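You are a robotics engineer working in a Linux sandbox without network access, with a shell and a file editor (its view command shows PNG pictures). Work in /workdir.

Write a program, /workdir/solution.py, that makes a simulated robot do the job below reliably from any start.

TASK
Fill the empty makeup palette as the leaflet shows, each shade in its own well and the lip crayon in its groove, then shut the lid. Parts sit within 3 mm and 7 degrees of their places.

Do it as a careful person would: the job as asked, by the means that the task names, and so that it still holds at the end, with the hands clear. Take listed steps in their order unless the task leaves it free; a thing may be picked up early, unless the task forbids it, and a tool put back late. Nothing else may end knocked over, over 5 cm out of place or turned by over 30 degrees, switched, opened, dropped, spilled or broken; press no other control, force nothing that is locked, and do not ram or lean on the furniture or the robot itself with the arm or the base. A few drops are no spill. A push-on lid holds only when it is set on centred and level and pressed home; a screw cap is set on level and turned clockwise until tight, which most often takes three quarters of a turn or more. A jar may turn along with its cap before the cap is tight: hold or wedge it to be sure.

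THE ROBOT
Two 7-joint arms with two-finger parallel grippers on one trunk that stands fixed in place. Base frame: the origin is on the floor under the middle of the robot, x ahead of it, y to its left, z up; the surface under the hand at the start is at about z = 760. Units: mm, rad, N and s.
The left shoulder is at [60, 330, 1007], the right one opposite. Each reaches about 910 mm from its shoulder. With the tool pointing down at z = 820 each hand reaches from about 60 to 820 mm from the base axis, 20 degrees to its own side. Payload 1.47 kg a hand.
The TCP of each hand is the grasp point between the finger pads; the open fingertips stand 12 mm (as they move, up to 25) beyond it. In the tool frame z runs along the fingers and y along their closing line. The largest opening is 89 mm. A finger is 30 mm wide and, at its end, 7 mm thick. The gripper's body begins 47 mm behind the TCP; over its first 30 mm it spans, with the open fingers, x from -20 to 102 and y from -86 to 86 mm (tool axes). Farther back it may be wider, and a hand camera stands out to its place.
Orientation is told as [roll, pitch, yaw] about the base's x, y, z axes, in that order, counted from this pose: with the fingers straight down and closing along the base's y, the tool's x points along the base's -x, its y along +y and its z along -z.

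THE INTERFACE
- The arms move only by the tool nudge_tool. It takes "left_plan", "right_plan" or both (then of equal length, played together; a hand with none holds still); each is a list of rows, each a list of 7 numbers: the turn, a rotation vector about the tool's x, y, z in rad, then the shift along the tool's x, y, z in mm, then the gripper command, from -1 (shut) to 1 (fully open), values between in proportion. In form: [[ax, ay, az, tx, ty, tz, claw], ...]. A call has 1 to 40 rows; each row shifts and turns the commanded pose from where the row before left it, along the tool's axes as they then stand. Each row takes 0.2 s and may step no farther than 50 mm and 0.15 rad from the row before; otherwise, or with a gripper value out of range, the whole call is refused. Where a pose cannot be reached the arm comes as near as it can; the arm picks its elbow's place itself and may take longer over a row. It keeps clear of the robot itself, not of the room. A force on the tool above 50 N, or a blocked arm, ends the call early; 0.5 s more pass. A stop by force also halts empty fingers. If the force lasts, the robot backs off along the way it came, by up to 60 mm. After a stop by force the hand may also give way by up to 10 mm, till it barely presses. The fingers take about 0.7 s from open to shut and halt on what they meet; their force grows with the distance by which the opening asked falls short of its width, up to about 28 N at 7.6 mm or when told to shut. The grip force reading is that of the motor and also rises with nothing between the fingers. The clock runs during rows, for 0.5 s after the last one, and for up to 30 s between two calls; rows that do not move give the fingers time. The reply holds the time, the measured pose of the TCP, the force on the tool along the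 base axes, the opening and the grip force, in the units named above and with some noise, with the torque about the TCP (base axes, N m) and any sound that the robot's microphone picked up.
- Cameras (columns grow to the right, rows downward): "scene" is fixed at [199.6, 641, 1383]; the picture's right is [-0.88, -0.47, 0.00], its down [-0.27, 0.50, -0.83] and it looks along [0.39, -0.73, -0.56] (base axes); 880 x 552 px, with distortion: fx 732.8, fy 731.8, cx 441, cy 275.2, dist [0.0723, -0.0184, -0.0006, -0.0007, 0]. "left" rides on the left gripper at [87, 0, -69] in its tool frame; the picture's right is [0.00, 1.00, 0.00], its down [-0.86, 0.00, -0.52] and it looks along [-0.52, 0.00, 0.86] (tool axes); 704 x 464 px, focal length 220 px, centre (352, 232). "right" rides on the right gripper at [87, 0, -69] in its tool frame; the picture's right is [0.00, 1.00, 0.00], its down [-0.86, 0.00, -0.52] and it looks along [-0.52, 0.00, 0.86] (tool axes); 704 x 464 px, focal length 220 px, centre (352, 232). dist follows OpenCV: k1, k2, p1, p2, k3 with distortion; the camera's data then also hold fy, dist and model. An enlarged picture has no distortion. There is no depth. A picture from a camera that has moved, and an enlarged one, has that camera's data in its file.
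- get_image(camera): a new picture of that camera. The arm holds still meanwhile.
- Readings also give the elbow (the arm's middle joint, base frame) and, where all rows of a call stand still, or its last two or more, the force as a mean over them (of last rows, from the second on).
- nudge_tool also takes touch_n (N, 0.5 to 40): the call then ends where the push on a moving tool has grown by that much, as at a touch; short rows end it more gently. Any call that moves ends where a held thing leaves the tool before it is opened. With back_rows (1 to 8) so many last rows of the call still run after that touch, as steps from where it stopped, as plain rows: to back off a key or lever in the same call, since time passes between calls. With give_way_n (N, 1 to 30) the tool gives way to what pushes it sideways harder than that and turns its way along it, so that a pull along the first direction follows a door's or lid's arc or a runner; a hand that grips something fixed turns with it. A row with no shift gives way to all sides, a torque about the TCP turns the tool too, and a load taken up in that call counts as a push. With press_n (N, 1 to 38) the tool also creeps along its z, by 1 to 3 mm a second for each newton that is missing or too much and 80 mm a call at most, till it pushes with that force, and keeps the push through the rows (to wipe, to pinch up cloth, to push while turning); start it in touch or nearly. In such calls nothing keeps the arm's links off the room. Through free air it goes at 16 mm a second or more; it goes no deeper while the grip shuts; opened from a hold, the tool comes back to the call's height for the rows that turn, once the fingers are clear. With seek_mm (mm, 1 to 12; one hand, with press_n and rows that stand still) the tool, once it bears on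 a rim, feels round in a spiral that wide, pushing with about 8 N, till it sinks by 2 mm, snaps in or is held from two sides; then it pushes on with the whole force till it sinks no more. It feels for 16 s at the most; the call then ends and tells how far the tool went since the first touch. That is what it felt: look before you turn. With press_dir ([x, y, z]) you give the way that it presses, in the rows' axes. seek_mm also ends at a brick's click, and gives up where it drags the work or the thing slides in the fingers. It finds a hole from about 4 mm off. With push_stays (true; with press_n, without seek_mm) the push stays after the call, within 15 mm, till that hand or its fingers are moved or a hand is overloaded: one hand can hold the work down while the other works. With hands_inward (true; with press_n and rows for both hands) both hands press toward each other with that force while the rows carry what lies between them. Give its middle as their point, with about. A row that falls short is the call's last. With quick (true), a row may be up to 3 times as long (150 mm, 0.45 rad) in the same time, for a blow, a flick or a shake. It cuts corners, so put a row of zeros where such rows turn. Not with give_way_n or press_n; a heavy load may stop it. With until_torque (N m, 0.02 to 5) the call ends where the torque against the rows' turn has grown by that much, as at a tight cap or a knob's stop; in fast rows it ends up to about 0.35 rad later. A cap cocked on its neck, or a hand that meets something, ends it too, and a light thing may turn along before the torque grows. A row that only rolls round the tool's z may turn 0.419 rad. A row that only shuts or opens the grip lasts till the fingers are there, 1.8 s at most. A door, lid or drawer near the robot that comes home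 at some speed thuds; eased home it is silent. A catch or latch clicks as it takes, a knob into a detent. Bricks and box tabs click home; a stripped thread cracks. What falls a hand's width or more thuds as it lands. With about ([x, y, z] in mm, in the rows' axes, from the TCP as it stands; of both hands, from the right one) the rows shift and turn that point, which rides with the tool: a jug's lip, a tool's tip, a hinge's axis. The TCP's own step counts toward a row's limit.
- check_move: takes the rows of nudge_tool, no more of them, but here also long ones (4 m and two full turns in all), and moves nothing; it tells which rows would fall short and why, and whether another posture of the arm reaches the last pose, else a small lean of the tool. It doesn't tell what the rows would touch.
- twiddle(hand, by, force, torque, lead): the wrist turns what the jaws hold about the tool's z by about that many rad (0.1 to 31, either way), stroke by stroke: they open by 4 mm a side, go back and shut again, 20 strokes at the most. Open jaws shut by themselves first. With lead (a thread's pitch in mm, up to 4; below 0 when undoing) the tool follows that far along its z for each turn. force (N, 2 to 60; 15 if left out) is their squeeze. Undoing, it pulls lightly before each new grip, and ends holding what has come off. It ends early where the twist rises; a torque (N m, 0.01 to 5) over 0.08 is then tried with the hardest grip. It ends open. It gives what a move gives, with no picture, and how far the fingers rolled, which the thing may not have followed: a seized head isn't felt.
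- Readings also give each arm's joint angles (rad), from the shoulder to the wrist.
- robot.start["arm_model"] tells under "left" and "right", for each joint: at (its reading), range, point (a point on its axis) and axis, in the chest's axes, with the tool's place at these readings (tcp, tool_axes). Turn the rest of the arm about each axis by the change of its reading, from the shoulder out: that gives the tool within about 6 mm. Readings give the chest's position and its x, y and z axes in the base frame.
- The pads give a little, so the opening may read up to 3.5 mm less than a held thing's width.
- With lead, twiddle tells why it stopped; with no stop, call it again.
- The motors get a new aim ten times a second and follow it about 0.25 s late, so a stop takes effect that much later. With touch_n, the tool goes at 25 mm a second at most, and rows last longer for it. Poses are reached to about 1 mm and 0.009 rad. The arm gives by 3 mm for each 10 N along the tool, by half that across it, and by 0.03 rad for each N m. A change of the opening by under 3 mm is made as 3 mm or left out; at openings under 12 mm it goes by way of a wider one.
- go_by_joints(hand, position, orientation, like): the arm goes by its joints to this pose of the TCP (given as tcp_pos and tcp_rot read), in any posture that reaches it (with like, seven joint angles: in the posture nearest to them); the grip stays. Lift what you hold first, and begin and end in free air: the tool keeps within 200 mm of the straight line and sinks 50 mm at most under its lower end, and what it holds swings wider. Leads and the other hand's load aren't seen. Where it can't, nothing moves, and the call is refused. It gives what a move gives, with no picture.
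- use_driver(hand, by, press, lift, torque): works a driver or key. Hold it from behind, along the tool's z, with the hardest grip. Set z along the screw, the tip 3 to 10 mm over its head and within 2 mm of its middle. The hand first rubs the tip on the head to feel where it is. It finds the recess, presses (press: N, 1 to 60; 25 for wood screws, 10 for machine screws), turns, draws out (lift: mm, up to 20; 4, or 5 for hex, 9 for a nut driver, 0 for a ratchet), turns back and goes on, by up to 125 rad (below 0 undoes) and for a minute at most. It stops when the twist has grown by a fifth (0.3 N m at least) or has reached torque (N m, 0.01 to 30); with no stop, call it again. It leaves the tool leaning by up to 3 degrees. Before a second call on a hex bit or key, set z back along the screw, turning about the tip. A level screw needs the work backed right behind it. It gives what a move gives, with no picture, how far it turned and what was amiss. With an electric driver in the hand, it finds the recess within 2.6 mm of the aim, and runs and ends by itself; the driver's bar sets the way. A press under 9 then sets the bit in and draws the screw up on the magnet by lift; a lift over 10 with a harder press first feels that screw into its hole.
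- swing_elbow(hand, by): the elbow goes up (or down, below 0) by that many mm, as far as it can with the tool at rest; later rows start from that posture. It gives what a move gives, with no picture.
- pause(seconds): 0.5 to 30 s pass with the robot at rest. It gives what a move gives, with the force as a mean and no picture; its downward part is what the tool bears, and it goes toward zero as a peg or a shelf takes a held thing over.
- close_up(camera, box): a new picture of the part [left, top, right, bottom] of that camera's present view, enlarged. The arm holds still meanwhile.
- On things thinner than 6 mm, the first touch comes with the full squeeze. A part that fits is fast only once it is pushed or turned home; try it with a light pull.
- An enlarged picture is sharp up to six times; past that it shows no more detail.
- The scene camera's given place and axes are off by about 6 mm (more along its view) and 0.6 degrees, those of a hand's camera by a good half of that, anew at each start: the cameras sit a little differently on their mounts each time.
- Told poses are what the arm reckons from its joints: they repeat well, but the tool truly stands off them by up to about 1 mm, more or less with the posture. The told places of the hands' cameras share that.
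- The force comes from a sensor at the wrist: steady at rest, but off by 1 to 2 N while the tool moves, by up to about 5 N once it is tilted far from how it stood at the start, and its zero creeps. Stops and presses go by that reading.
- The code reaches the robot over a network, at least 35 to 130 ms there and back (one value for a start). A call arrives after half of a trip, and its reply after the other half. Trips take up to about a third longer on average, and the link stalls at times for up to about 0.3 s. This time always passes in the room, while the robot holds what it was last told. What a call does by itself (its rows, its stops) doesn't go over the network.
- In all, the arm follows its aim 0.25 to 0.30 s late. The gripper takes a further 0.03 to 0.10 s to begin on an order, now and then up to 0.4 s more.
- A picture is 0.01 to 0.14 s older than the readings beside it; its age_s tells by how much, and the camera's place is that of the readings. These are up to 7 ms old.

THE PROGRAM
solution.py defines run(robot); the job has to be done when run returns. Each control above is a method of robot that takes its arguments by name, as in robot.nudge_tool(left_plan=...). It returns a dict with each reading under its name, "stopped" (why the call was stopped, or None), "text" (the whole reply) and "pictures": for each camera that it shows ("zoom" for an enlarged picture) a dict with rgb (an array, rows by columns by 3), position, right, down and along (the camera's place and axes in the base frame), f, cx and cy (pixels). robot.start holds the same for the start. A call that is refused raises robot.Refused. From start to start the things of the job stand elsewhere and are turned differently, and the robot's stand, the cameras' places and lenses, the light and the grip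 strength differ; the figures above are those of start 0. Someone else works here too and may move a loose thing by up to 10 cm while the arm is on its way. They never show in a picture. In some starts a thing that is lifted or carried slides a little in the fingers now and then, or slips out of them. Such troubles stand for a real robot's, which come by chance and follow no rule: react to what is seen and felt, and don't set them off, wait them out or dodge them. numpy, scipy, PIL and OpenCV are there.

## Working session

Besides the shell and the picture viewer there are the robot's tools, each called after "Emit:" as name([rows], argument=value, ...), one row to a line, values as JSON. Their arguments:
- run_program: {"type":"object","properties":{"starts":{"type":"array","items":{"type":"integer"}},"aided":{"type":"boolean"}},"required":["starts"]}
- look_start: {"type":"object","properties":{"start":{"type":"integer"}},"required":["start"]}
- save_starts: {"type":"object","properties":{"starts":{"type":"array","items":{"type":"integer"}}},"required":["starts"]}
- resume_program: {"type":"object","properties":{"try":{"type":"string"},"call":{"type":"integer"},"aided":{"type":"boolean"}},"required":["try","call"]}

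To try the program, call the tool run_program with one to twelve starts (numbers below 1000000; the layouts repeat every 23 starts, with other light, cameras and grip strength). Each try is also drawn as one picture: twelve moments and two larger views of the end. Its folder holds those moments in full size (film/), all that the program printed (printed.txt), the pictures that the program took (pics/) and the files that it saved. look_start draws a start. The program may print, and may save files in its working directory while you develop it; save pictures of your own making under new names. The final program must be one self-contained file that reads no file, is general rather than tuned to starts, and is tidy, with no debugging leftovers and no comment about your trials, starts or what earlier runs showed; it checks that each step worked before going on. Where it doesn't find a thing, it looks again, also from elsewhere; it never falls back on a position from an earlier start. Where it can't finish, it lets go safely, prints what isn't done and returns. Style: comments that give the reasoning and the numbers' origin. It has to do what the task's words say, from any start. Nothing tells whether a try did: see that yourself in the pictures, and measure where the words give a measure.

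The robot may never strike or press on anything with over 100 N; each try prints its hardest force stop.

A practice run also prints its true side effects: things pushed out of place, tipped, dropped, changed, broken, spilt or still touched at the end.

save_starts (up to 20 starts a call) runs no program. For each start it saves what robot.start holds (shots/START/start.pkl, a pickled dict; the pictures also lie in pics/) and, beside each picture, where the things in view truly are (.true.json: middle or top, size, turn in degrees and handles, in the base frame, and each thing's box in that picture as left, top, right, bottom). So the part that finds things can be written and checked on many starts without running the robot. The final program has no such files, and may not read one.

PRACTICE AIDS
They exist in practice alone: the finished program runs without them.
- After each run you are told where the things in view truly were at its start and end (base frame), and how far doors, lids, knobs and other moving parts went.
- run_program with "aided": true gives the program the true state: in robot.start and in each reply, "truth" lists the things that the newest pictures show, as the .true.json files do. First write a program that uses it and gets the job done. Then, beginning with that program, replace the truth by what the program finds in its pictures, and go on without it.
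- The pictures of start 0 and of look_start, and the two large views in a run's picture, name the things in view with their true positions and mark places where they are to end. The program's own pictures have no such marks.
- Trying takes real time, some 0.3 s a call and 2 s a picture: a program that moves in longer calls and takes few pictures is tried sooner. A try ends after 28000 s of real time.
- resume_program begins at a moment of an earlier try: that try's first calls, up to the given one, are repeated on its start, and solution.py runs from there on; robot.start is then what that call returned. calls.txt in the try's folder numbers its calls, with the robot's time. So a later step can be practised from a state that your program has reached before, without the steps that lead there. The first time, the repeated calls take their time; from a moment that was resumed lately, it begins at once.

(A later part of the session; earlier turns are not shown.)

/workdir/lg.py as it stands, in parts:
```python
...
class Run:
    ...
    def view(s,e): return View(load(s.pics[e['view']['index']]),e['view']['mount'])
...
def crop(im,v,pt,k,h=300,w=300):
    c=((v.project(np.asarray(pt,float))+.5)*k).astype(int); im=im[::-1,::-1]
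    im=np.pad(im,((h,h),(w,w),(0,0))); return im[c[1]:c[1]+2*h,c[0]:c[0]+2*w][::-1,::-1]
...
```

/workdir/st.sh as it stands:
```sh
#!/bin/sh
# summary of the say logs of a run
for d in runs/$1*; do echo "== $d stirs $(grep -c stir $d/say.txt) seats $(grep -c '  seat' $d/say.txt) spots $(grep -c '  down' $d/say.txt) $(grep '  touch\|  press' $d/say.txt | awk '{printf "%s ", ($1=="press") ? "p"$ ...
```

Emit:
run_program(starts=[73,81,82,88,70,72,76,79])

```text
start 73: the program ran to its end; ended at 1062 s after 679 calls; force stops 0; side effects: none; picture: runs/051_start73/film.png
truly, at the start (base frame, mm): refill case middle [714.0, -75.0, 773.0], turned 92.0 degrees; eyeshadow refill middle [535.0, -305.0, 773.0], turned 145.0 degrees; eyeshadow refill middle [544.0, 155.0, 773.0], turned -58.0 degrees; eyeshadow refill middle [509.0, -247.0, 771.0], turned 152.0 degrees; eyeshadow refill middle [708.0, 103.0, 773.0], turned -159.0 degrees; eyeshadow refill middle [693.0, -280.0, 773.0], turned 172.0 degrees; eyeshadow refill middle [587.0, 36.0, 773.0], turned -148.0 degrees; eyeshadow refill middle [645.0, 103.0, 773.0], turned -63.0 degrees; eyeshadow refill middle [613.0, -348.0, 771.0], turned 51.0 degrees; blush refill middle [694.0, 177.0, 773.0], turned -152.0 degrees; blush refill middle [567.0, -162.0, 773.0], turned -127.0 degrees; lip crayon middle [547.0, -70.0, 773.0], turned -90.0 degrees; refill case lid middle [605.0, -78.0, 833.0], turned to 120.0 degrees (shut 0.0, open 120.0)
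truly, at the end (base frame, mm): refill case middle [715.0, -75.0, 773.0], turned 92.0 degrees; eyeshadow refill middle [683.0, -164.0, 781.0], turned -178.0 degrees; eyeshadow refill middle [682.0, -121.0, 781.0], turned -88.0 degrees; eyeshadow refill middle [680.0, -80.0, 781.0], turned -178.0 degrees; eyeshadow refill middle [680.0, -38.0, 781.0], turned -178.0 degrees; eyeshadow refill middle [729.0, -163.0, 781.0], turned -179.0 degrees; eyeshadow refill middle [728.0, -120.0, 781.0], turned -178.0 degrees; eyeshadow refill middle [727.0, -78.0, 781.0], turned -88.0 degrees; eyeshadow refill middle [726.0, -36.0, 781.0], turned 92.0 degrees; blush refill middle [678.0, 9.0, 781.0], turned -150.0 degrees; blush refill middle [724.0, 10.0, 781.0], turned -125.0 degrees; lip crayon middle [762.0, -98.0, 781.0], turned 92.0 degrees; bangle middle [699.0, 345.0, 765.0], turned -58.0 degrees
truly, parts that move: refill case lid turns from 0 (shut) to 120 (open) degrees: 120 at the start, -0 to 120 on the way, -0 at the end; mirror light knob turns from 0 (shut) to 120 (open) degrees: 0 at the start, 0 to 0 on the way, 0 at the end; mirror head turns from 0 (shut) to 180 (open) degrees: 0 at the start, 0 to 0 on the way, 0 at the end

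start 81: the program ran to its end; ended at 882 s after 578 calls; force stops 0; side effects: none; picture: runs/051_start81/film.png
truly, at the start (base frame, mm): refill case middle [687.0, -70.0, 773.0], turned -90.0 degrees; eyeshadow refill middle [664.0, -257.0, 773.0], turned 127.0 degrees; eyeshadow refill middle [718.0, 145.0, 773.0], turned -127.0 degrees; eyeshadow refill middle [514.0, -163.0, 772.0], turned 35.0 degrees; eyeshadow refill middle [738.0, 221.0, 769.0], turned -55.0 degrees; eyeshadow refill middle [512.0, -222.0, 772.0], turned 16.0 degrees; eyeshadow refill middle [553.0, 36.0, 773.0], turned 55.0 degrees; eyeshadow refill middle [627.0, 149.0, 773.0], turned -118.0 degrees; eyeshadow refill middle [562.0, -295.0, 773.0], turned 147.0 degrees; blush refill middle [677.0, 203.0, 772.0], turned -5.0 degrees; blush refill middle [628.0, -360.0, 767.0], turned 5.0 degrees; lip crayon middle [578.0, -113.0, 773.0], turned 107.0 degrees; project board middle [652.0, -70.0, 765.0], turned -90.0 degrees
truly, at the end (base frame, mm): refill case middle [687.0, -70.0, 773.0], turned -90.0 degrees; eyeshadow refill middle [723.0, 18.0, 781.0], turned 90.0 degrees; eyeshadow refill middle [723.0, -24.0, 781.0], turned -90.0 degrees; eyeshadow refill middle [722.0, -66.0, 781.0], turned -179.0 degrees; eyeshadow refill middle [722.0, -108.0, 781.0], turned -90.0 degrees; eyeshadow refill middle [677.0, 18.0, 781.0], turned 90.0 degrees; eyeshadow refill middle [677.0, -25.0, 781.0], turned 90.0 degrees; eyeshadow refill middle [676.0, -66.0, 781.0], turned -90.0 degrees; eyeshadow refill middle [677.0, -108.0, 781.0], turned -180.0 degrees; blush refill middle [723.0, -155.0, 781.0], turned 2.0 degrees; blush refill middle [677.0, -156.0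, 781.0], turned 5.0 degrees; lip crayon middle [642.0, -46.0, 781.0], turned 90.0 degrees; bangle middle [725.0, 367.0, 765.0], turned -58.0 degrees
truly, parts that move: refill case lid turns from 0 (shut) to 120 (open) degrees: 120 at the start, -0 to 120 on the way, -0 at the end; mirror light knob turns from 0 (shut) to 120 (open) degrees: 0 at the start, 0 to 0 on the way, 0 at the end; mirror head turns from 0 (shut) to 180 (open) degrees: 0 at the start, 0 to 0 on the way, 0 at the end; palette lid turns from 0 (shut) to 135 (open) degrees: -0 at the start, -0 to -0 on the way, -0 at the end

start 82: the program ran to its end; ended at 801 s after 503 calls; force stops 0; side effects: none; picture: runs/051_start82/film.png
truly, at the start (base frame, mm): refill case middle [679.0, -63.0, 773.0], turned -89.0 degrees; eyeshadow refill middle [522.0, -265.0, 773.0], turned 104.0 degrees; eyeshadow refill middle [578.0, 116.0, 773.0], turned -162.0 degrees; eyeshadow refill middle [731.0, -232.0, 773.0], turned -147.0 degrees; eyeshadow refill middle [756.0, 179.0, 773.0], turned -67.0 degrees; eyeshadow refill middle [773.0, -318.0, 773.0], turned 140.0 degrees; eyeshadow refill middle [531.0, 35.0, 773.0], turned 176.0 degrees; eyeshadow refill middle [688.0, 178.0, 773.0], turned 7.0 degrees; eyeshadow refill middle [573.0, -290.0, 773.0], turned 161.0 degrees; blush refill middle [603.0, 219.0, 770.0], turned -112.0 degrees; blush refill middle [679.0, -249.0, 773.0], turned 92.0 degrees; lip crayon middle [568.0, -88.0, 773.0], turned -49.0 degrees; project board middle [644.0, -63.0, 765.0], turned -89.0 degrees; bangle middle [687.0, 348.0, 765.0], turned -92.0 degrees; refill case lid middle [788.0, -61.0, 833.0], turned to 120.0 degrees (shut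 0.0, open 120.0)
truly, at the end (base frame, mm): refill case middle [680.0, -63.0, 773.0], turned -89.0 degrees; eyeshadow refill middle [714.0, 26.0, 781.0], turned 91.0 degrees; eyeshadow refill middle [715.0, -16.0, 781.0], turned -179.0 degrees; eyeshadow refill middle [714.0, -58.0, 781.0], turned -89.0 degrees; eyeshadow refill middle [716.0, -100.0, 781.0], turned -89.0 degrees; eyeshadow refill middle [668.0, 25.0, 781.0], turned -179.0 degrees; eyeshadow refill middle [669.0, -18.0, 781.0], turned -179.0 degrees; eyeshadow refill middle [669.0, -59.0, 781.0], turned 1.0 degrees; eyeshadow refill middle [670.0, -102.0, 781.0], turned -179.0 degrees; blush refill middle [716.0, -147.0, 781.0], turned -101.0 degrees; blush refill middle [669.0, -148.0, 781.0], turned 93.0 degrees; lip crayon middle [633.0, -39.0, 781.0], turned -90.0 degrees; bangle middle [687.0, 348.0, 765.0], turned -92.0 degrees
truly, parts that move: refill case lid turns from 0 (shut) to 120 (open) degrees: 120 at the start, -0 to 120 on the way, -0 at the end; mirror light knob turns from 0 (shut) to 120 (open) degrees: 0 at the start, 0 to 0 on the way, 0 at the end; mirror head turns from 0 (shut) to 180 (open) degrees: 0 at the start, 0 to 0 on the way, 0 at the end

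start 88: the program ran to its end; ended at 578 s after 389 calls; force stops 0; side effects: none; picture: runs/051_start88/film.png
truly, at the start (base frame, mm): refill case middle [587.0, -70.0, 773.0], turned -90.0 degrees; eyeshadow refill middle [460.0, 14.0, 773.0], turned -148.0 degrees; eyeshadow refill middle [507.0, 89.0, 773.0], turned 42.0 degrees; eyeshadow refill middle [496.0, -274.0, 773.0], turned -18.0 degrees; eyeshadow refill middle [465.0, 185.0, 773.0], turned 163.0 degrees; eyeshadow refill middle [470.0, -66.0, 773.0], turned 103.0 degrees; eyeshadow refill middle [523.0, 207.0, 771.0], turned -87.0 degrees; eyeshadow refill middle [406.0, 77.0, 770.0], turned -82.0 degrees; eyeshadow refill middle [505.0, -221.0, 773.0], turned -155.0 degrees; blush refill middle [638.0, 193.0, 773.0], turned 117.0 degrees; blush refill middle [690.0, -333.0, 772.0], turned 148.0 degrees; lip crayon middle [464.0, -134.0, 773.0], turned 30.0 degrees; bangle middle [606.0, 348.0, 765.0], turned -124.0 degrees; project board middle [552.0, -70.0, 765.0], turned -90.0 degrees; refill case lid middle [696.0, -70.0, 833.0], turned to 120.0 degrees (shut 0.0, open 120.0); brush washing bowl middle [761.0, 315.0, 789.0], turned -8.0 degrees
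truly, at the end (base frame, mm): refill case middle [587.0, -70.0, 773.0], turned -90.0 degrees; eyeshadow refill middle [622.0, 18.0, 781.0], turned 180.0 degrees; eyeshadow refill middle [621.0, -25.0, 781.0], turned 0.0 degrees; eyeshadow refill middle [622.0, -67.0, 781.0], turned 90.0 degrees; eyeshadow refill middle [622.0, -108.0, 781.0], turned -180.0 degrees; eyeshadow refill middle [576.0, 18.0, 781.0], turned 90.0 degrees; eyeshadow refill middle [576.0, -24.0, 781.0], turned -90.0 degrees; eyeshadow refill middle [576.0, -66.0, 781.0], turned -90.0 degrees; eyeshadow refill middle [576.0, -109.0, 781.0], turned -180.0 degrees; blush refill middle [622.0, -156.0, 781.0], turned 117.0 degrees; blush refill middle [577.0, -155.0, 781.0], turned 150.0 degrees; lip crayon middle [541.0, -45.0, 781.0], turned 90.0 degrees; bangle middle [606.0, 348.0, 765.0], turned -124.0 degrees; swatch card middle [715.0, -510.0, 760.0], turned -84.0 degrees; brush washing bowl middle [761.0, 315.0, 789.0], turned -8.0 degrees
truly, parts that move: refill case lid turns from 0 (shut) to 120 (open) degrees: 120 at the start, -0 to 120 on the way, -0 at the end; mirror head turns from 0 (shut) to 180 (open) degrees: 0 at the start, 0 to 0 on the way, 0 at the end; mirror light knob turns from 0 (shut) to 120 (open) degrees: 0 at the start, 0 to 0 on the way, 0 at the end

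start 70: the program ran to its end; ended at 913 s after 580 calls; force stops 0; side effects: none; picture: runs/051_start70/film.png
truly, at the start (base frame, mm): refill case middle [712.0, -55.0, 773.0], turned 89.0 degrees; eyeshadow refill middle [773.0, -347.0, 771.0], turned -54.0 degrees; eyeshadow refill middle [579.0, 70.0, 773.0], turned 146.0 degrees; eyeshadow refill middle [541.0, -282.0, 773.0], turned 40.0 degrees; eyeshadow refill middle [600.0, 220.0, 767.0], turned -74.0 degrees; eyeshadow refill middle [597.0, -344.0, 772.0], turned -149.0 degrees; eyeshadow refill middle [567.0, 154.0, 773.0], turned -117.0 degrees; eyeshadow refill middle [667.0, 142.0, 773.0], turned 88.0 degrees; eyeshadow refill middle [543.0, -218.0, 773.0], turned -49.0 degrees; blush refill middle [719.0, 168.0, 773.0], turned -11.0 degrees; blush refill middle [621.0, -273.0, 773.0], turned -76.0 degrees; lip crayon middle [525.0, -37.0, 773.0], turned -75.0 degrees; refill case lid middle [603.0, -53.0, 833.0], turned to 120.0 degrees (shut 0.0, open 120.0); project board middle [652.0, -70.0, 765.0], turned -90.0 degrees
truly, at the end (base frame, mm): refill case middle [713.0, -55.0, 773.0], turned 89.0 degrees; eyeshadow refill middle [678.0, -143.0, 781.0], turned -1.0 degrees; eyeshadow refill middle [678.0, -101.0, 781.0], turned 180.0 degrees; eyeshadow refill middle [678.0, -58.0, 781.0], turned -1.0 degrees; eyeshadow refill middle [679.0, -17.0, 781.0], turned -91.0 degrees; eyeshadow refill middle [724.0, -143.0, 781.0], turned -91.0 degrees; eyeshadow refill middle [723.0, -101.0, 781.0], turned -91.0 degrees; eyeshadow refill middle [725.0, -59.0, 781.0], turned 89.0 degrees; eyeshadow refill middle [725.0, -17.0, 781.0], turned 179.0 degrees;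 blush refill middle [680.0, 31.0, 781.0], turned -11.0 degrees; blush refill middle [726.0, 30.0, 781.0], turned -94.0 degrees; lip crayon middle [759.0, -81.0, 781.0], turned -91.0 degrees; bangle middle [677.0, 310.0, 765.0], turned -89.0 degrees
truly, parts that move: refill case lid turns from 0 (shut) to 120 (open) degrees: 120 at the start, -0 to 120 on the way, -0 at the end; mirror light knob turns from 0 (shut) to 120 (open) degrees: 0 at the start, 0 to 0 on the way, 0 at the end; mirror head turns from 0 (shut) to 180 (open) degrees: 0 at the start, 0 to 0 on the way, 0 at the end

start 72: the program ran to its end; ended at 875 s after 558 calls; force stops 0; side effects: none; picture: runs/051_start72/film.png
truly, at the start (base frame, mm): refill case middle [637.0, 30.0, 773.0], turned -90.0 degrees; eyeshadow refill middle [457.0, -83.0, 771.0], turned 58.0 degrees; eyeshadow refill middle [461.0, 209.0, 772.0], turned -117.0 degrees; eyeshadow refill middle [587.0, -259.0, 770.0], turned 38.0 degrees; eyeshadow refill middle [641.0, 218.0, 773.0], turned -1.0 degrees; eyeshadow refill middle [484.0, -132.0, 773.0], turned -89.0 degrees; eyeshadow refill middle [502.0, 271.0, 773.0], turned -82.0 degrees; eyeshadow refill middle [680.0, 278.0, 773.0], turned -112.0 degrees; eyeshadow refill middle [521.0, -211.0, 773.0], turned -138.0 degrees; blush refill middle [531.0, 174.0, 773.0], turned 167.0 degrees; blush refill middle [715.0, -134.0, 773.0], turned 7.0 degrees; lip crayon middle [475.0, 94.0, 773.0], turned -93.0 degrees; project board middle [602.0, 30.0, 765.0], turned -90.0 degrees; refill case lid middle [746.0, 30.0, 833.0], turned to 120.0 degrees (shut 0.0, open 120.0)
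truly, at the end (base frame, mm): refill case middle [637.0, 29.0, 773.0], turned -90.0 degrees; eyeshadow refill middle [672.0, 118.0, 781.0], turned 0.0 degrees; eyeshadow refill middle [672.0, 76.0, 781.0], turned 90.0 degrees; eyeshadow refill middle [672.0, 34.0, 781.0], turned 90.0 degrees; eyeshadow refill middle [672.0, -9.0, 781.0], turned -90.0 degrees; eyeshadow refill middle [627.0, 117.0, 781.0], turned -90.0 degrees; eyeshadow refill middle [627.0, 75.0, 781.0], turned -90.0 degrees; eyeshadow refill middle [626.0, 33.0, 781.0], turned -91.0 degrees; eyeshadow refill middle [626.0, -9.0, 781.0], turned 180.0 degrees; blush refill middle [672.0, -56.0, 781.0], turned 168.0 degrees; blush refill middle [627.0, -56.0, 781.0], turned 101.0 degrees; lip crayon middle [591.0, 55.0, 781.0], turned -90.0 degrees; bangle middle [640.0, 452.0, 765.0], turned -68.0 degrees; swatch card middle [765.0, -410.0, 760.0], turned -84.0 degrees
truly, parts that move: refill case lid turns from 0 (shut) to 120 (open) degrees: 120 at the start, -0 to 120 on the way, -0 at the end; mirror light knob turns from 0 (shut) to 120 (open) degrees: 0 at the start, 0 to 0 on the way, 0 at the end; mirror head turns from 0 (shut) to 180 (open) degrees: 0 at the start, 0 to 0 on the way, 0 at the end; palette lid turns from 0 (shut) to 135 (open) degrees: -0 at the start, -0 to -0 on the way, -0 at the end; black hair clip arm turns from 0 (shut) to 24 (open) degrees: -0 at the start, -0 to -0 on the way, -0 at the end

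start 76: the program ran to its end; ended at 2967 s after 2027 calls; force stops 0; side effects: none; picture: runs/051_start76/film.png
truly, at the start (base frame, mm): refill case middle [537.0, 30.0, 773.0], turned -90.0 degrees; eyeshadow refill middle [353.0, -133.0, 770.0], turned -87.0 degrees; eyeshadow refill middle [392.0, 116.0, 773.0], turned 144.0 degrees; eyeshadow refill middle [468.0, -204.0, 773.0], turned 99.0 degrees; eyeshadow refill middle [507.0, 307.0, 771.0], turned -101.0 degrees; eyeshadow refill middle [372.0, -191.0, 773.0], turned -148.0 degrees; eyeshadow refill middle [372.0, 239.0, 773.0], turned 73.0 degrees; eyeshadow refill middle [423.0, 287.0, 773.0], turned -79.0 degrees; eyeshadow refill middle [439.0, -40.0, 773.0], turned 168.0 degrees; blush refill middle [435.0, 175.0, 773.0], turned 142.0 degrees; blush refill middle [593.0, -197.0, 773.0], turned -176.0 degrees; lip crayon middle [397.0, 30.0, 773.0], turned -90.0 degrees; project board middle [502.0, 30.0, 765.0], turned -90.0 degrees; bangle middle [524.0, 427.0, 765.0], turned -128.0 degrees; refill case lid middle [646.0, 30.0, 833.0], turned to 120.0 degrees (shut 0.0, open 120.0)
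truly, at the end (base frame, mm): refill case middle [535.0, 29.0, 773.0], turned -90.0 degrees; eyeshadow refill middle [569.0, 118.0, 781.0], turned -90.0 degrees; eyeshadow refill middle [569.0, 76.0, 781.0], turned -180.0 degrees; eyeshadow refill middle [569.0, 33.0, 781.0], turned 90.0 degrees; eyeshadow refill middle [570.0, -9.0, 781.0], turned 180.0 degrees; eyeshadow refill middle [523.0, 117.0, 781.0], turned -180.0 degrees; eyeshadow refill middle [449.0, 142.0, 773.0], turned -89.0 degrees; eyeshadow refill middle [523.0, 33.0, 781.0], turned -90.0 degrees; eyeshadow refill middle [523.0, -9.0, 781.0], turned 180.0 degrees; blush refill middle [435.0, 184.0, 773.0], turned 144.0 degrees; blush refill middle [524.0, -56.0, 781.0], turned -175.0 degrees; lip crayon middle [490.0, 54.0, 781.0], turned -90.0 degrees; bangle middle [524.0, 427.0, 765.0], turned -128.0 degrees; swatch card middle [665.0, -410.0, 760.0], turned -84.0 degrees; brush washing bowl middle [702.0, 405.0, 788.0], turned -5.0 degrees; palette lid middle [695.0, -515.0, 771.0], turned to -0.0 degrees (shut 0.0, open 135.0)
truly, parts that move: refill case lid turns from 0 (shut) to 120 (open) degrees: 120 at the start, 120 to 120 on the way, 120 at the end; palette lid turns from 0 (shut) to 135 (open) degrees: -0 at the start, -0 to -0 on the way, -0 at the end; mirror light knob turns from 0 (shut) to 120 (open) degrees: 0 at the start, 0 to 0 on the way, 0 at the end; mirror head turns from 0 (shut) to 180 (open) degrees: 0 at the start, 0 to 0 on the way, 0 at the end
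Not done: wells [5, 8] aren't filled, and the lid is left open (the last trouble: the fingers met something on the way down).

start 79: the program ran to its end; ended at 727 s after 489 calls; force stops 0; side effects: none; picture: runs/051_start79/film.png
truly, at the start (base frame, mm): refill case middle [587.0, 30.0, 773.0], turned -90.0 degrees; eyeshadow refill middle [494.0, -21.0, 773.0], turned -92.0 degrees; eyeshadow refill middle [404.0, 59.0, 770.0], turned 89.0 degrees; eyeshadow refill middle [635.0, -163.0, 773.0], turned 124.0 degrees; eyeshadow refill middle [461.0, 228.0, 773.0], turned -169.0 degrees; eyeshadow refill middle [659.0, -239.0, 773.0], turned 74.0 degrees; eyeshadow refill middle [668.0, 201.0, 773.0], turned 13.0 degrees; eyeshadow refill middle [518.0, 284.0, 773.0], turned 27.0 degrees; eyeshadow refill middle [508.0, -229.0, 773.0], turned -61.0 degrees; blush refill middle [409.0, 222.0, 771.0], turned -76.0 degrees; blush refill middle [434.0, -138.0, 773.0], turned 124.0 degrees; lip crayon middle [457.0, 120.0, 773.0], turned 81.0 degrees; project board middle [552.0, 30.0, 765.0], turned -90.0 degrees; bangle middle [583.0, 404.0, 765.0], turned -125.0 degrees; refill case lid middle [696.0, 30.0, 833.0], turned to 120.0 degrees (shut 0.0, open 120.0)
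truly, at the end (base frame, mm): refill case middle [587.0, 29.0, 773.0], turned -90.0 degrees; eyeshadow refill middle [622.0, 118.0, 781.0], turned -90.0 degrees; eyeshadow refill middle [622.0, 76.0, 781.0], turned 90.0 degrees; eyeshadow refill middle [622.0, 33.0, 781.0], turned 180.0 degrees; eyeshadow refill middle [622.0, -9.0, 781.0], turned -180.0 degrees; eyeshadow refill middle [575.0, 117.0, 781.0], turned 90.0 degrees; eyeshadow refill middle [576.0, 76.0, 781.0], turned 1.0 degrees; eyeshadow refill middle [576.0, 33.0, 781.0], turned 0.0 degrees; eyeshadow refill middle [576.0, -9.0, 781.0], turned -90.0 degrees; blush refill middle [622.0, -56.0, 781.0], turned -76.0 degrees; blush refill middle [577.0, -56.0, 781.0], turned 124.0 degrees; lip crayon middle [541.0, 55.0, 781.0], turned 90.0 degrees; bangle middle [583.0, 404.0, 765.0], turned -125.0 degrees; swatch card middle [715.0, -410.0, 760.0], turned -84.0 degrees; palette lid middle [745.0, -515.0, 771.0], turned to -0.0 degrees (shut 0.0, open 135.0); eyeshadow palette middle [745.0, -515.0, 764.0], turned -35.0 degrees
truly, parts that move: refill case lid turns from 0 (shut) to 120 (open) degrees: 120 at the start, -0 to 120 on the way, -0 at the end; palette lid turns from 0 (shut) to 135 (open) degrees: -0 at the start, -0 to -0 on the way, -0 at the end; mirror light knob turns from 0 (shut) to 120 (open) degrees: 0 at the start, 0 to 0 on the way, 0 at the end
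```

```bash
cd /workdir && ./st.sh 051; grep -n "well 5" runs/051_start76/say.txt | head -3; awk '/^well 5/{f=1} f' runs/051_start76/say.txt | cut -c1-170 | head -110
```

```text
== runs/051_start70 stirs 7 seats 23 spots 2 p2.4] p3.5] p4.8] p6.9] p7.9] p8.1] p8.3] p0.8] p3.1] p5.8] 
      1   not there
      1 TROUBLE the right arm was stopped in row 7 (right hand): the held thing left the tool; the
== runs/051_start72 stirs 5 seats 22 spots 0 p1.0] p3.5] p6.6] p8.3] p11.5] p13.7] p12.8] p1.0] p3.3] 
      1   not there
      1 TROUBLE the left arm was stopped in row 6 (left hand): the held thing left the tool; the c
      1 TROUBLE the right arm was stopped in row 6 (right hand): the held thing left the tool; the
== runs/051_start73 stirs 8 seats 24 spots 3 p0.3] p1.0] p3.5] p4.2] p5.3] p5.2] p-1.0] p1.2] 
      1 TROUBLE the part has slid too far in the fingers
== runs/051_start76 stirs 5 seats 27 spots 2 
      2 TROUBLE its part isn't found
      2 TROUBLE seen close up, the pan is of another shade
     15 TROUBLE the fingers met something on the way down
      1 TROUBLE the left arm was stopped in row 8 (left hand): the held thing left the tool; the c
      1 TROUBLE the left arm was stopped in row 9 (left hand): the held thing left the tool; the c
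      1 TROUBLE the part doesn't show where it was set down
      1 TROUBLE the right arm fell short
      1 short [434.84 177.05 830.6    0.     0.     0.  ] [-7.64  1.35  1.7   0.    0.01  0.01] [0
== runs/051_start79 stirs 2 seats 22 spots 1 p0.8] p3.2] p6.1] p8.3] p10.2] p9.4] p0.7] p3.8] 
      1   not there
      1 TROUBLE seen close up, the pan is of another shade
== runs/051_start81 stirs 3 seats 22 spots 2 p1.0] p3.1] p5.1] p7.3] p9.2] p8.3] p0.7] p3.7] 
      1   not there
== runs/051_start82 stirs 2 seats 22 spots 2 p1.5] p3.6] p5.6] p8.2] p8.7] p9.4] p1.1] p4.1] 
      1 TROUBLE the right arm was stopped in row 2 (right hand): the held thing left the tool; the
== runs/051_start88 stirs 2 seats 22 spots 0 p0.7] p3.0] p6.0] p7.9] p7.3] p0.5] p3.9] 
69:well 5 [372.38 238.56 771.81] [-0.01 -0.03] False 478.5 528.4
well 5 [372.38 238.56 771.81] [-0.01 -0.03] False 478.5 528.4
  direct 1.16 left 42.0
  take left [372.35 239.18 772.92] change [-0.22  0.57  1.11] [ 0.02 -0.62  0.12] 3.0
    stop: stopped in row 8 (left hand): the held thing left the tool; the commanded pose is now the measured one
TROUBLE the left arm was stopped in row 8 (left hand): the held thing left the tool; the commanded pose is now the measured one
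  lid seen 121.23 0.83
  round done {6: 0.1, 7: 0.08, 8: 0.06, 9: 0.09, 10: 0.0} 5
  round done {6: 0.09, 7: 0.08, 8: 0.06, 9: 0.09, 10: 0.0} 5
  round done {6: 0.09, 7: 0.08, 8: 0.06, 9: 0.09, 10: 0.0} 5
  round done {6: 0.09, 7: 0.08, 8: 0.06, 9: 0.09, 10: 0.0} 5
  round done {6: 0.1, 7: 0.09, 8: 0.06, 9: 0.09, 10: 0.0} 5
  round done {6: 0.1, 7: 0.09, 8: 0.06, 9: 0.08, 10: 0.0} 5
TROUBLE its part isn't found
  lid seen 120.78 0.83
well 6 [423.53 286.82 772.07] [-0.04  0.09] False 1479.4 1487.6
  direct 1.14 left 42.0
  take left [423.33 287.39 772.48] change [-0.08  0.58  0.43] [0.73 0.03 0.52] 3.0
  held [-0.18  1.26 -0.78] [ 0.32 -0.21  0.17] 2.88
   case [-0.43  0.04  0.03] [ 0.26 -0.01 -0.04]
   in [-0.06  0.05  4.41] drop 0.0
   stir [-0.26  0.65 -0.59] [-0.9, 2.6, 1.5]
   case [ 0.31 -0.74 -0.35] [ 0.26 -0.1   0.26]
  seat 6 [-0.21 -0.19 -0.04] [-0.03  0.01  0.03] 3.0
well 7 [439.43 -40.78 771.01] [0.04 0.07] False 1529.7 1537.5
  direct 1.32 left 42.0
  take left [439.63 -40.7  772.76] change [-0.1   0.22  1.75] [-1.1   0.69 -0.08] 3.0
  held [ 0.14 -0.42  0.58] [0.27 0.05 0.04] 2.67
   case [0.17 0.25 0.22] [-0.01  0.15 -0.21]
   in [ 0.32 -0.24  0.19] drop 0.0
   case [ 0.01  0.14 -0.17] [-0.29  0.16 -0.09]
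  seat 7 [ 1.02 -0.13 -0.14] [-0.04  0.05 -0.39] 3.0
well 8 [434.78 177.19 771.84] [-0.07  0.1 ] True 1568.2 1545.7
  direct 1.01 right 48.0
short [434.84 177.05 830.6    0.     0.     0.  ] [-7.64  1.35  1.7   0.    0.01  0.01] [0.735, 0.686, 0.272, 1.487, -0.192, 0.991, -2.091]
TROUBLE the right arm fell short
  lid seen 120.09 0.88
well 8 [434.45 177.19 771.93] [-0.05  0.1 ] True 1617.2 1613.4
  direct 1.02 left 48.0
  take left [434.48 177.29 772.77] change [-0.1   0.02  0.84] [ 0.12  0.03 -0.  ] 2.54
TROUBLE the fingers met something on the way down
  lid seen 120.32 0.89
well 8 [435.88 182.01 772.21] [-0.02  0.1 ] True 1657.6 1655.1
  direct 1.02 left 48.0
  take left [436.11 182.   772.75] change [0.01 0.23 0.54] [ 0.19  0.08 -0.  ] 2.92
TROUBLE the fingers met something on the way down
  lid seen 120.09 0.91
well 8 [435.85 184.14 772.05] [-0.02  0.11] True 1685.5 1683.0
  direct 1.02 left 48.0
  take left [435.84 184.16 772.55] change [-0.02 -0.02  0.5 ] [ 0.13 -0.08 -0.  ] 3.0
TROUBLE the fingers met something on the way down
  lid seen 120.09 0.85
well 8 [435.84 184.02 772.35] [-0.02  0.11] True 1712.2 1709.7
  direct 1.02 left 48.0
  take left [435.72 184.15 773.  ] change [-0.13 -0.12  0.64] [ 0.27 -0.01  0.  ] 3.0
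TROUBLE the fingers met something on the way down
  lid seen 121.0 0.86
well 8 [435.85 184.11 772.21] [-0.03  0.11] True 1745.5 1743.0
  direct 1.02 left 48.0
  take left [435.68 183.93 772.8 ] change [ 0.17 -0.17  0.59] [ 0.32  0.   -0.  ] 3.0
TROUBLE the fingers met something on the way down
  lid seen 120.55 0.89
well 8 [435.73 184.17 772.06] [-0.03  0.11] True 1778.4 1774.7
  direct 1.02 right 48.0
  take right [435.88 184.12 772.65] change [0.05 0.15 0.59] [ 0.33  0.15 -0.  ] 3.0
TROUBLE the fingers met something on the way down
  lid seen 120.09 0.85
well 8 [435.76 184.07 771.98] [-0.03  0.11] True 1835.1 1832.7
  direct 1.02 left 48.0
  take left [435.85 183.92 772.97] change [0.15 0.09 0.99] [ 0.33  0.01 -0.  ] 3.0
TROUBLE the fingers met something on the way down
  lid seen 121.23 0.82
well 9 [ 593.01 -197.91  771.58] [ 0.07 -0.05] False 1872.1 1869.7
  direct 1.02 right 48.0
  take right [ 593.76 -198.04  772.91] change [ 0.74 -0.13  1.33] [-0.17 -0.34  0.  ] 3.0
  held [ 0.21  0.16 -1.04] [ 0.58 -0.11  0.  ] 2.85
   case [ 0.75 -0.23 -0.37] [-0.04 -0.1  -0.2 ]
   in [-1.05  0.52  5.07] drop 0.0
   stir [-1.55  0.32 -0.23] [1.0, 0.5, 3.4]
   case [-1.25 -0.22 -0.26] [-0.13  0.06 -0.15]
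  seat 9 [-0.03 -0.48 -0.08] [0.02 0.02 0.  ] 3.0
well 10 [397.08  29.48 773.42] [0. 0.] False 1925.7 1917.8
  direct 2.77 left 26.0
  take left [397.24  29.86 773.  ] change [ 0.16  0.38 -0.41] [-0.17 -0.    0.13] 2.87
  held [ 0.11 -0.64  0.44] [0.24 0.   0.09] 2.46
   case [ 0.13  0.73 -0.28] [ 0.25 -0.1   0.12]
   in [-0.54  0.11  2.86] drop 2.61
   stir [-0.14  0.11  2.66] [1.1, 0.4, 2.8]
   case [-0.63 -0.07  0.58] [-0.03  0.28 -0.14]
  seat 10 [0.87 0.15 0.24] [-0.01  0.   -0.12] 3.0
   case [ 0.06 -0.97  0.58] [ 0.2  -0.02  0.18]
  seat 0 [-0.71  0.09 -0.05] [-0.02 -0.02  0.05] 3.0
   case [-0.11 -0.51  0.83] [ 0.22 -0.02  0.02]
  seat 1 [-0.77  0.07 -0.14] [-0.01 -0.06 -0.02] 3.0
   case [0.05 0.38 0.16] [ 0.11 -0.15  0.06]
  seat 2 [-0.11 -0.   -0.11] [-0.   -0.05 -0.07] 2.97
   case [0.37 1.5  0.7 ] [-0.22  0.12 -0.21]
  seat 3 [ 0.71  0.11 -0.12] [-0.02  0.06 -0.29] 2.97
   case [ 0.02 -0.81 -0.37] [0.39 0.02 0.08]
  seat 4 [-0.13 -0.05  0.09] [ 0.01 -0.03  0.42] 3.0
   case [-0.48 -0.4   0.  ] [ 0.22 -0.16  0.14]
  seat 6 [-0.08  0.05 -0.09] [-0.05  0.01 -0.24] 3.0
   case [ 0.53  0.86 -0.04] [-0.4   0.2  -0.41]
  seat 7 [ 0.93 -0.04 -0.1 ] [-0.01  0.07 -0.12] 2.84
   case [-0.12 -1.1  -0.29] [-0.05  0.05  0.25]
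  seat 9 [-0.11 -0.32 -0.06] [0.   0.03 0.  ] 3.0
   case [-0.17  1.12  0.32] [-0.03  0.27 -0.13]
  seat 10 [1.09 0.11 0.25] [-0.    0.   -0.12] 2.95
  round done {8: 0.12} 1
  round done {8: 0.12} 1
  round done {8: 0.12} 1
```

View /workdir/runs/051_start76/film.png

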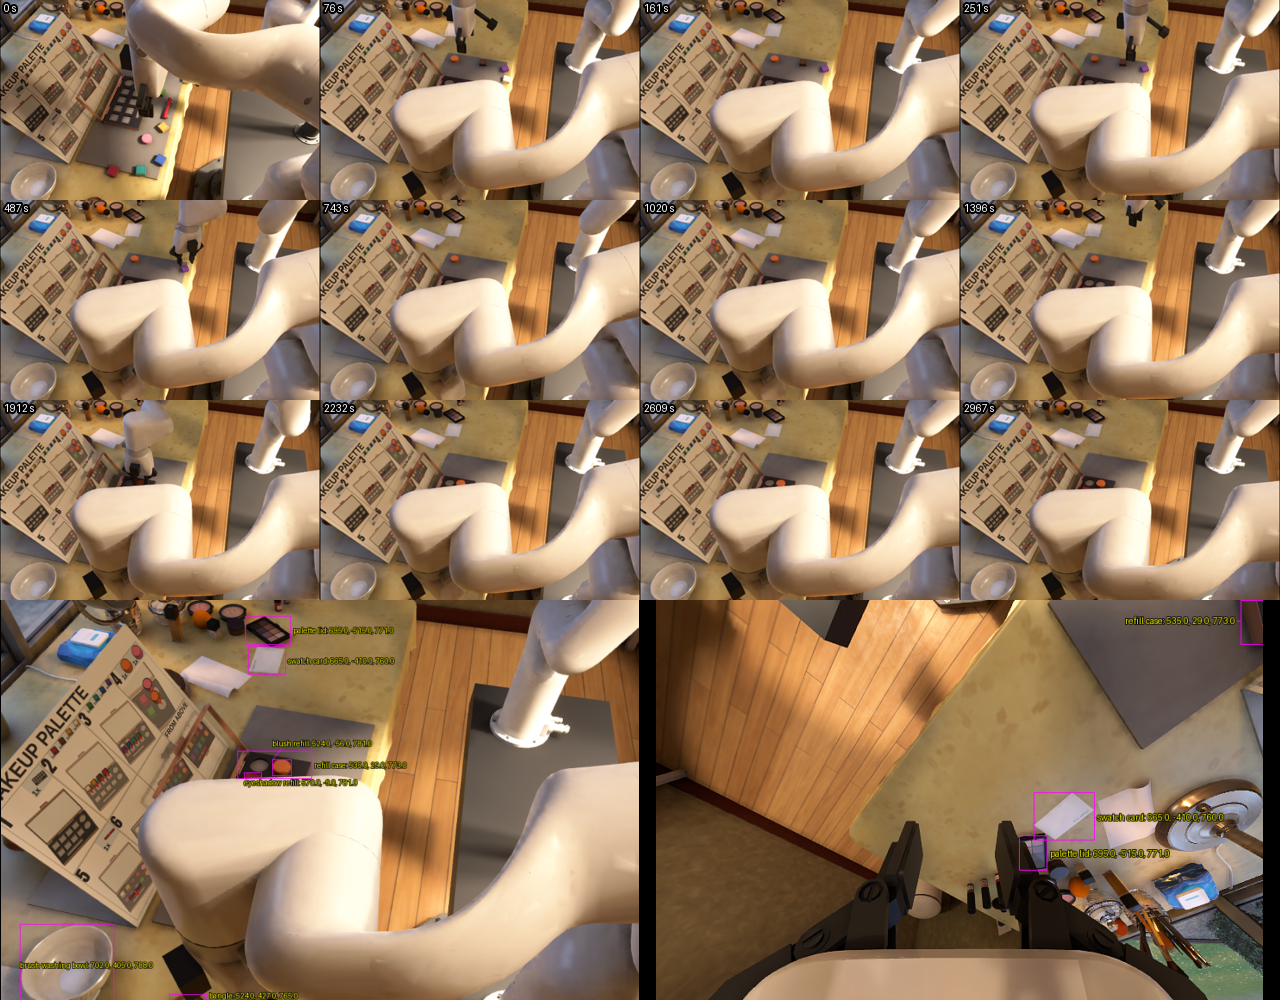

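```bash
cd /workdir && cat lg.py; ls runs/051_start76/pics | wc -l; ls runs/051_start76/pics | tail -5; grep -n "held thing" runs/051_start76/calls.txt | head; sed -n 1,5p runs/051_start76/calls.txt
```

```text
"""access to the logs of a run"""
from dev import *
import core
from core import *
np.set_printoptions(suppress=True,precision=2,linewidth=200)
class Run:
    def __init__(s,prefix):
        s.dir=sorted(glob.glob('runs/'+prefix+'*'))[-1]; s.log=pickle.load(open(s.dir+'/dump.pkl','rb'))
        s.pics=sorted(glob.glob(s.dir+'/pics/*_zoom.png'),key=lambda f:int(f.split('/')[-1].split('_')[0]))
    def view(s,e): return View(load(s.pics[e['view']['index']]),e['view']['mount'])
def solids(plain): return [Solid(p,-h,h,m,c) for p,h,m,c in plain]
def refit(r,e):
    v=r.view(e)
    if e['what']=='part': return core._fit_part(v,e['kind'],e['rough'],e['spread'],solids(e['hiding']))
    if e['what']=='case': return core._fit_case(v,e['rough'],e['filled'],e['spread'],e['reaches'],solids(e['hiding']))
def crop(im,v,pt,k,h=300,w=300):
    c=((v.project(np.asarray(pt,float))+.5)*k).astype(int); im=im[::-1,::-1]
    im=np.pad(im,((h,h),(w,w),(0,0))); return im[c[1]:c[1]+2*h,c[0]:c[0]+2*w][::-1,::-1]
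def scene_of(r,filled=range(11)):
    """a Scene with the run's case and leaflet"""
    sc=Scene.__new__(Scene); sc.loose=[]; sc.seated={w:None for w in filled}; sc.lid=LID_OPEN
    e=[e for e in r.log if e['what']=='lid'][0]; sc.case=e['case']; k=e['view']['index']
    mounts={x['view']['hand']:x['view']['mount'] for x in r.log if x['view']}
    a,b=(View(load(r.pics[i]),mounts['right']) for i in (k-2,k-1))
    sc.leaflet=read_drawing(b,search_drawing(a,sc.case))[1]
    return sc
700
987_zoom.png
989_zoom.json
989_zoom.png
996_zoom.json
996_zoom.png
1 3.2 s nudge_tool
2 4.6 s swing_elbow
3 6.7 s nudge_tool
4 6.8 s close_up
5 8.8 s nudge_tool
```

```bash
cd /workdir && cat > t_76.py <<'E'
from lg import *
r=Run('051_start76')
P=np.array([449,142,780.])
ims=[];
for e in r.log:
    if e['what']=='search' and e['view']['time']>530 and (np.abs(e['middle']-P[:2])<np.array(e['half'])+0).all():
        v=r.view(e); print(e['view']['index'],e['view']['time'],e['middle'],[(k,p[:3,3],round(q,2)) for k,p,q,c in e['result']])
        im=v.rgb.astype(np.uint8)
        ims.append(crop(im,v,P,1,150,200))
ims=ims[:6]
while len(ims)<6: ims.append(ims[0]*0)
out=np.vstack([np.hstack(ims[:3]),np.hstack(ims[3:])])
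cv2.imwrite('t_76.png',out[...,::-1])
E
python3 t_76.py
```

```text
82 585.7 [479.52 113.44] [('square', array([524.46, 116.77, 779.76]), np.float64(2.93))]
97 698.7 [425.52 197.44] [('square', array([423.86, 286.89, 771.62]), np.float64(2.97))]
114 842.3 [479.52 113.44] [('square', array([525.08, 117.75, 777.25]), np.float64(2.91))]
140 1056.4 [479.52 113.44] [('square', array([524.78, 117.01, 779.5 ]), np.float64(2.81))]
158 1191.3 [425.52 197.44] [('round', array([434.78, 177.19, 771.84]), np.float64(2.52)), ('square', array([423.65, 286.76, 771.99]), np.float64(2.93))]
173 1316.8 [479.52 113.44] [('square', array([525.04, 117.74, 776.81]), np.float64(2.91))]
250 2053.5 [478.62 113.03] [('round', array([435.3 , 184.45, 772.01]), np.float64(2.96)), ('square', array([524.04,  32.2 , 780.01]), np.float64(2.81)), ('square', array([524.12, 116.69, 779.5 ]), np.float64(2.84))]
268 2219.4 [424.62 197.03] [('round', array([436.12, 184.11, 772.23]), np.float64(2.98))]
283 2367.8 [478.62 113.03] [('square', array([524.79, 117.79, 777.12]), np.float64(2.88)), ('square', array([525.01,  31.77, 777.  ]), np.float64(2.74))]
```

View /workdir/t_76.png

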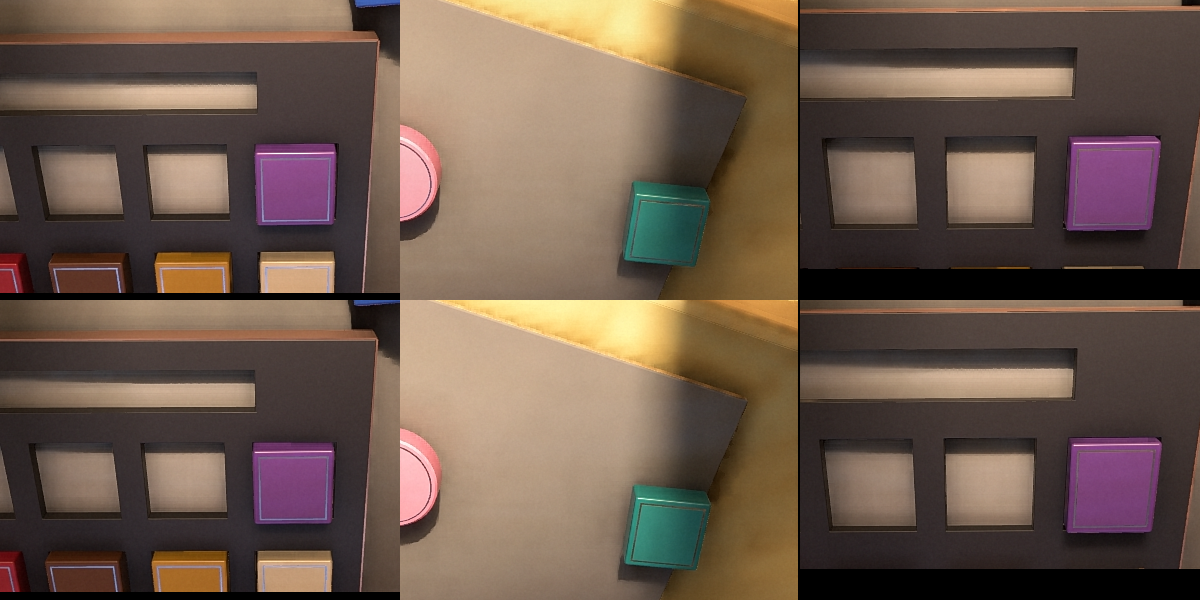

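```bash
cd /workdir && cat > t_76.py <<'E'
from lg import *
r=Run('051_start76')
ims=[cv2.imread(r.pics[i]) for i in (82,97,114,268)]
cv2.imwrite('t_76.png',np.vstack([np.hstack(ims[:2]),np.hstack(ims[2:])]))
E
python3 t_76.py
```

```text
(no output)
```

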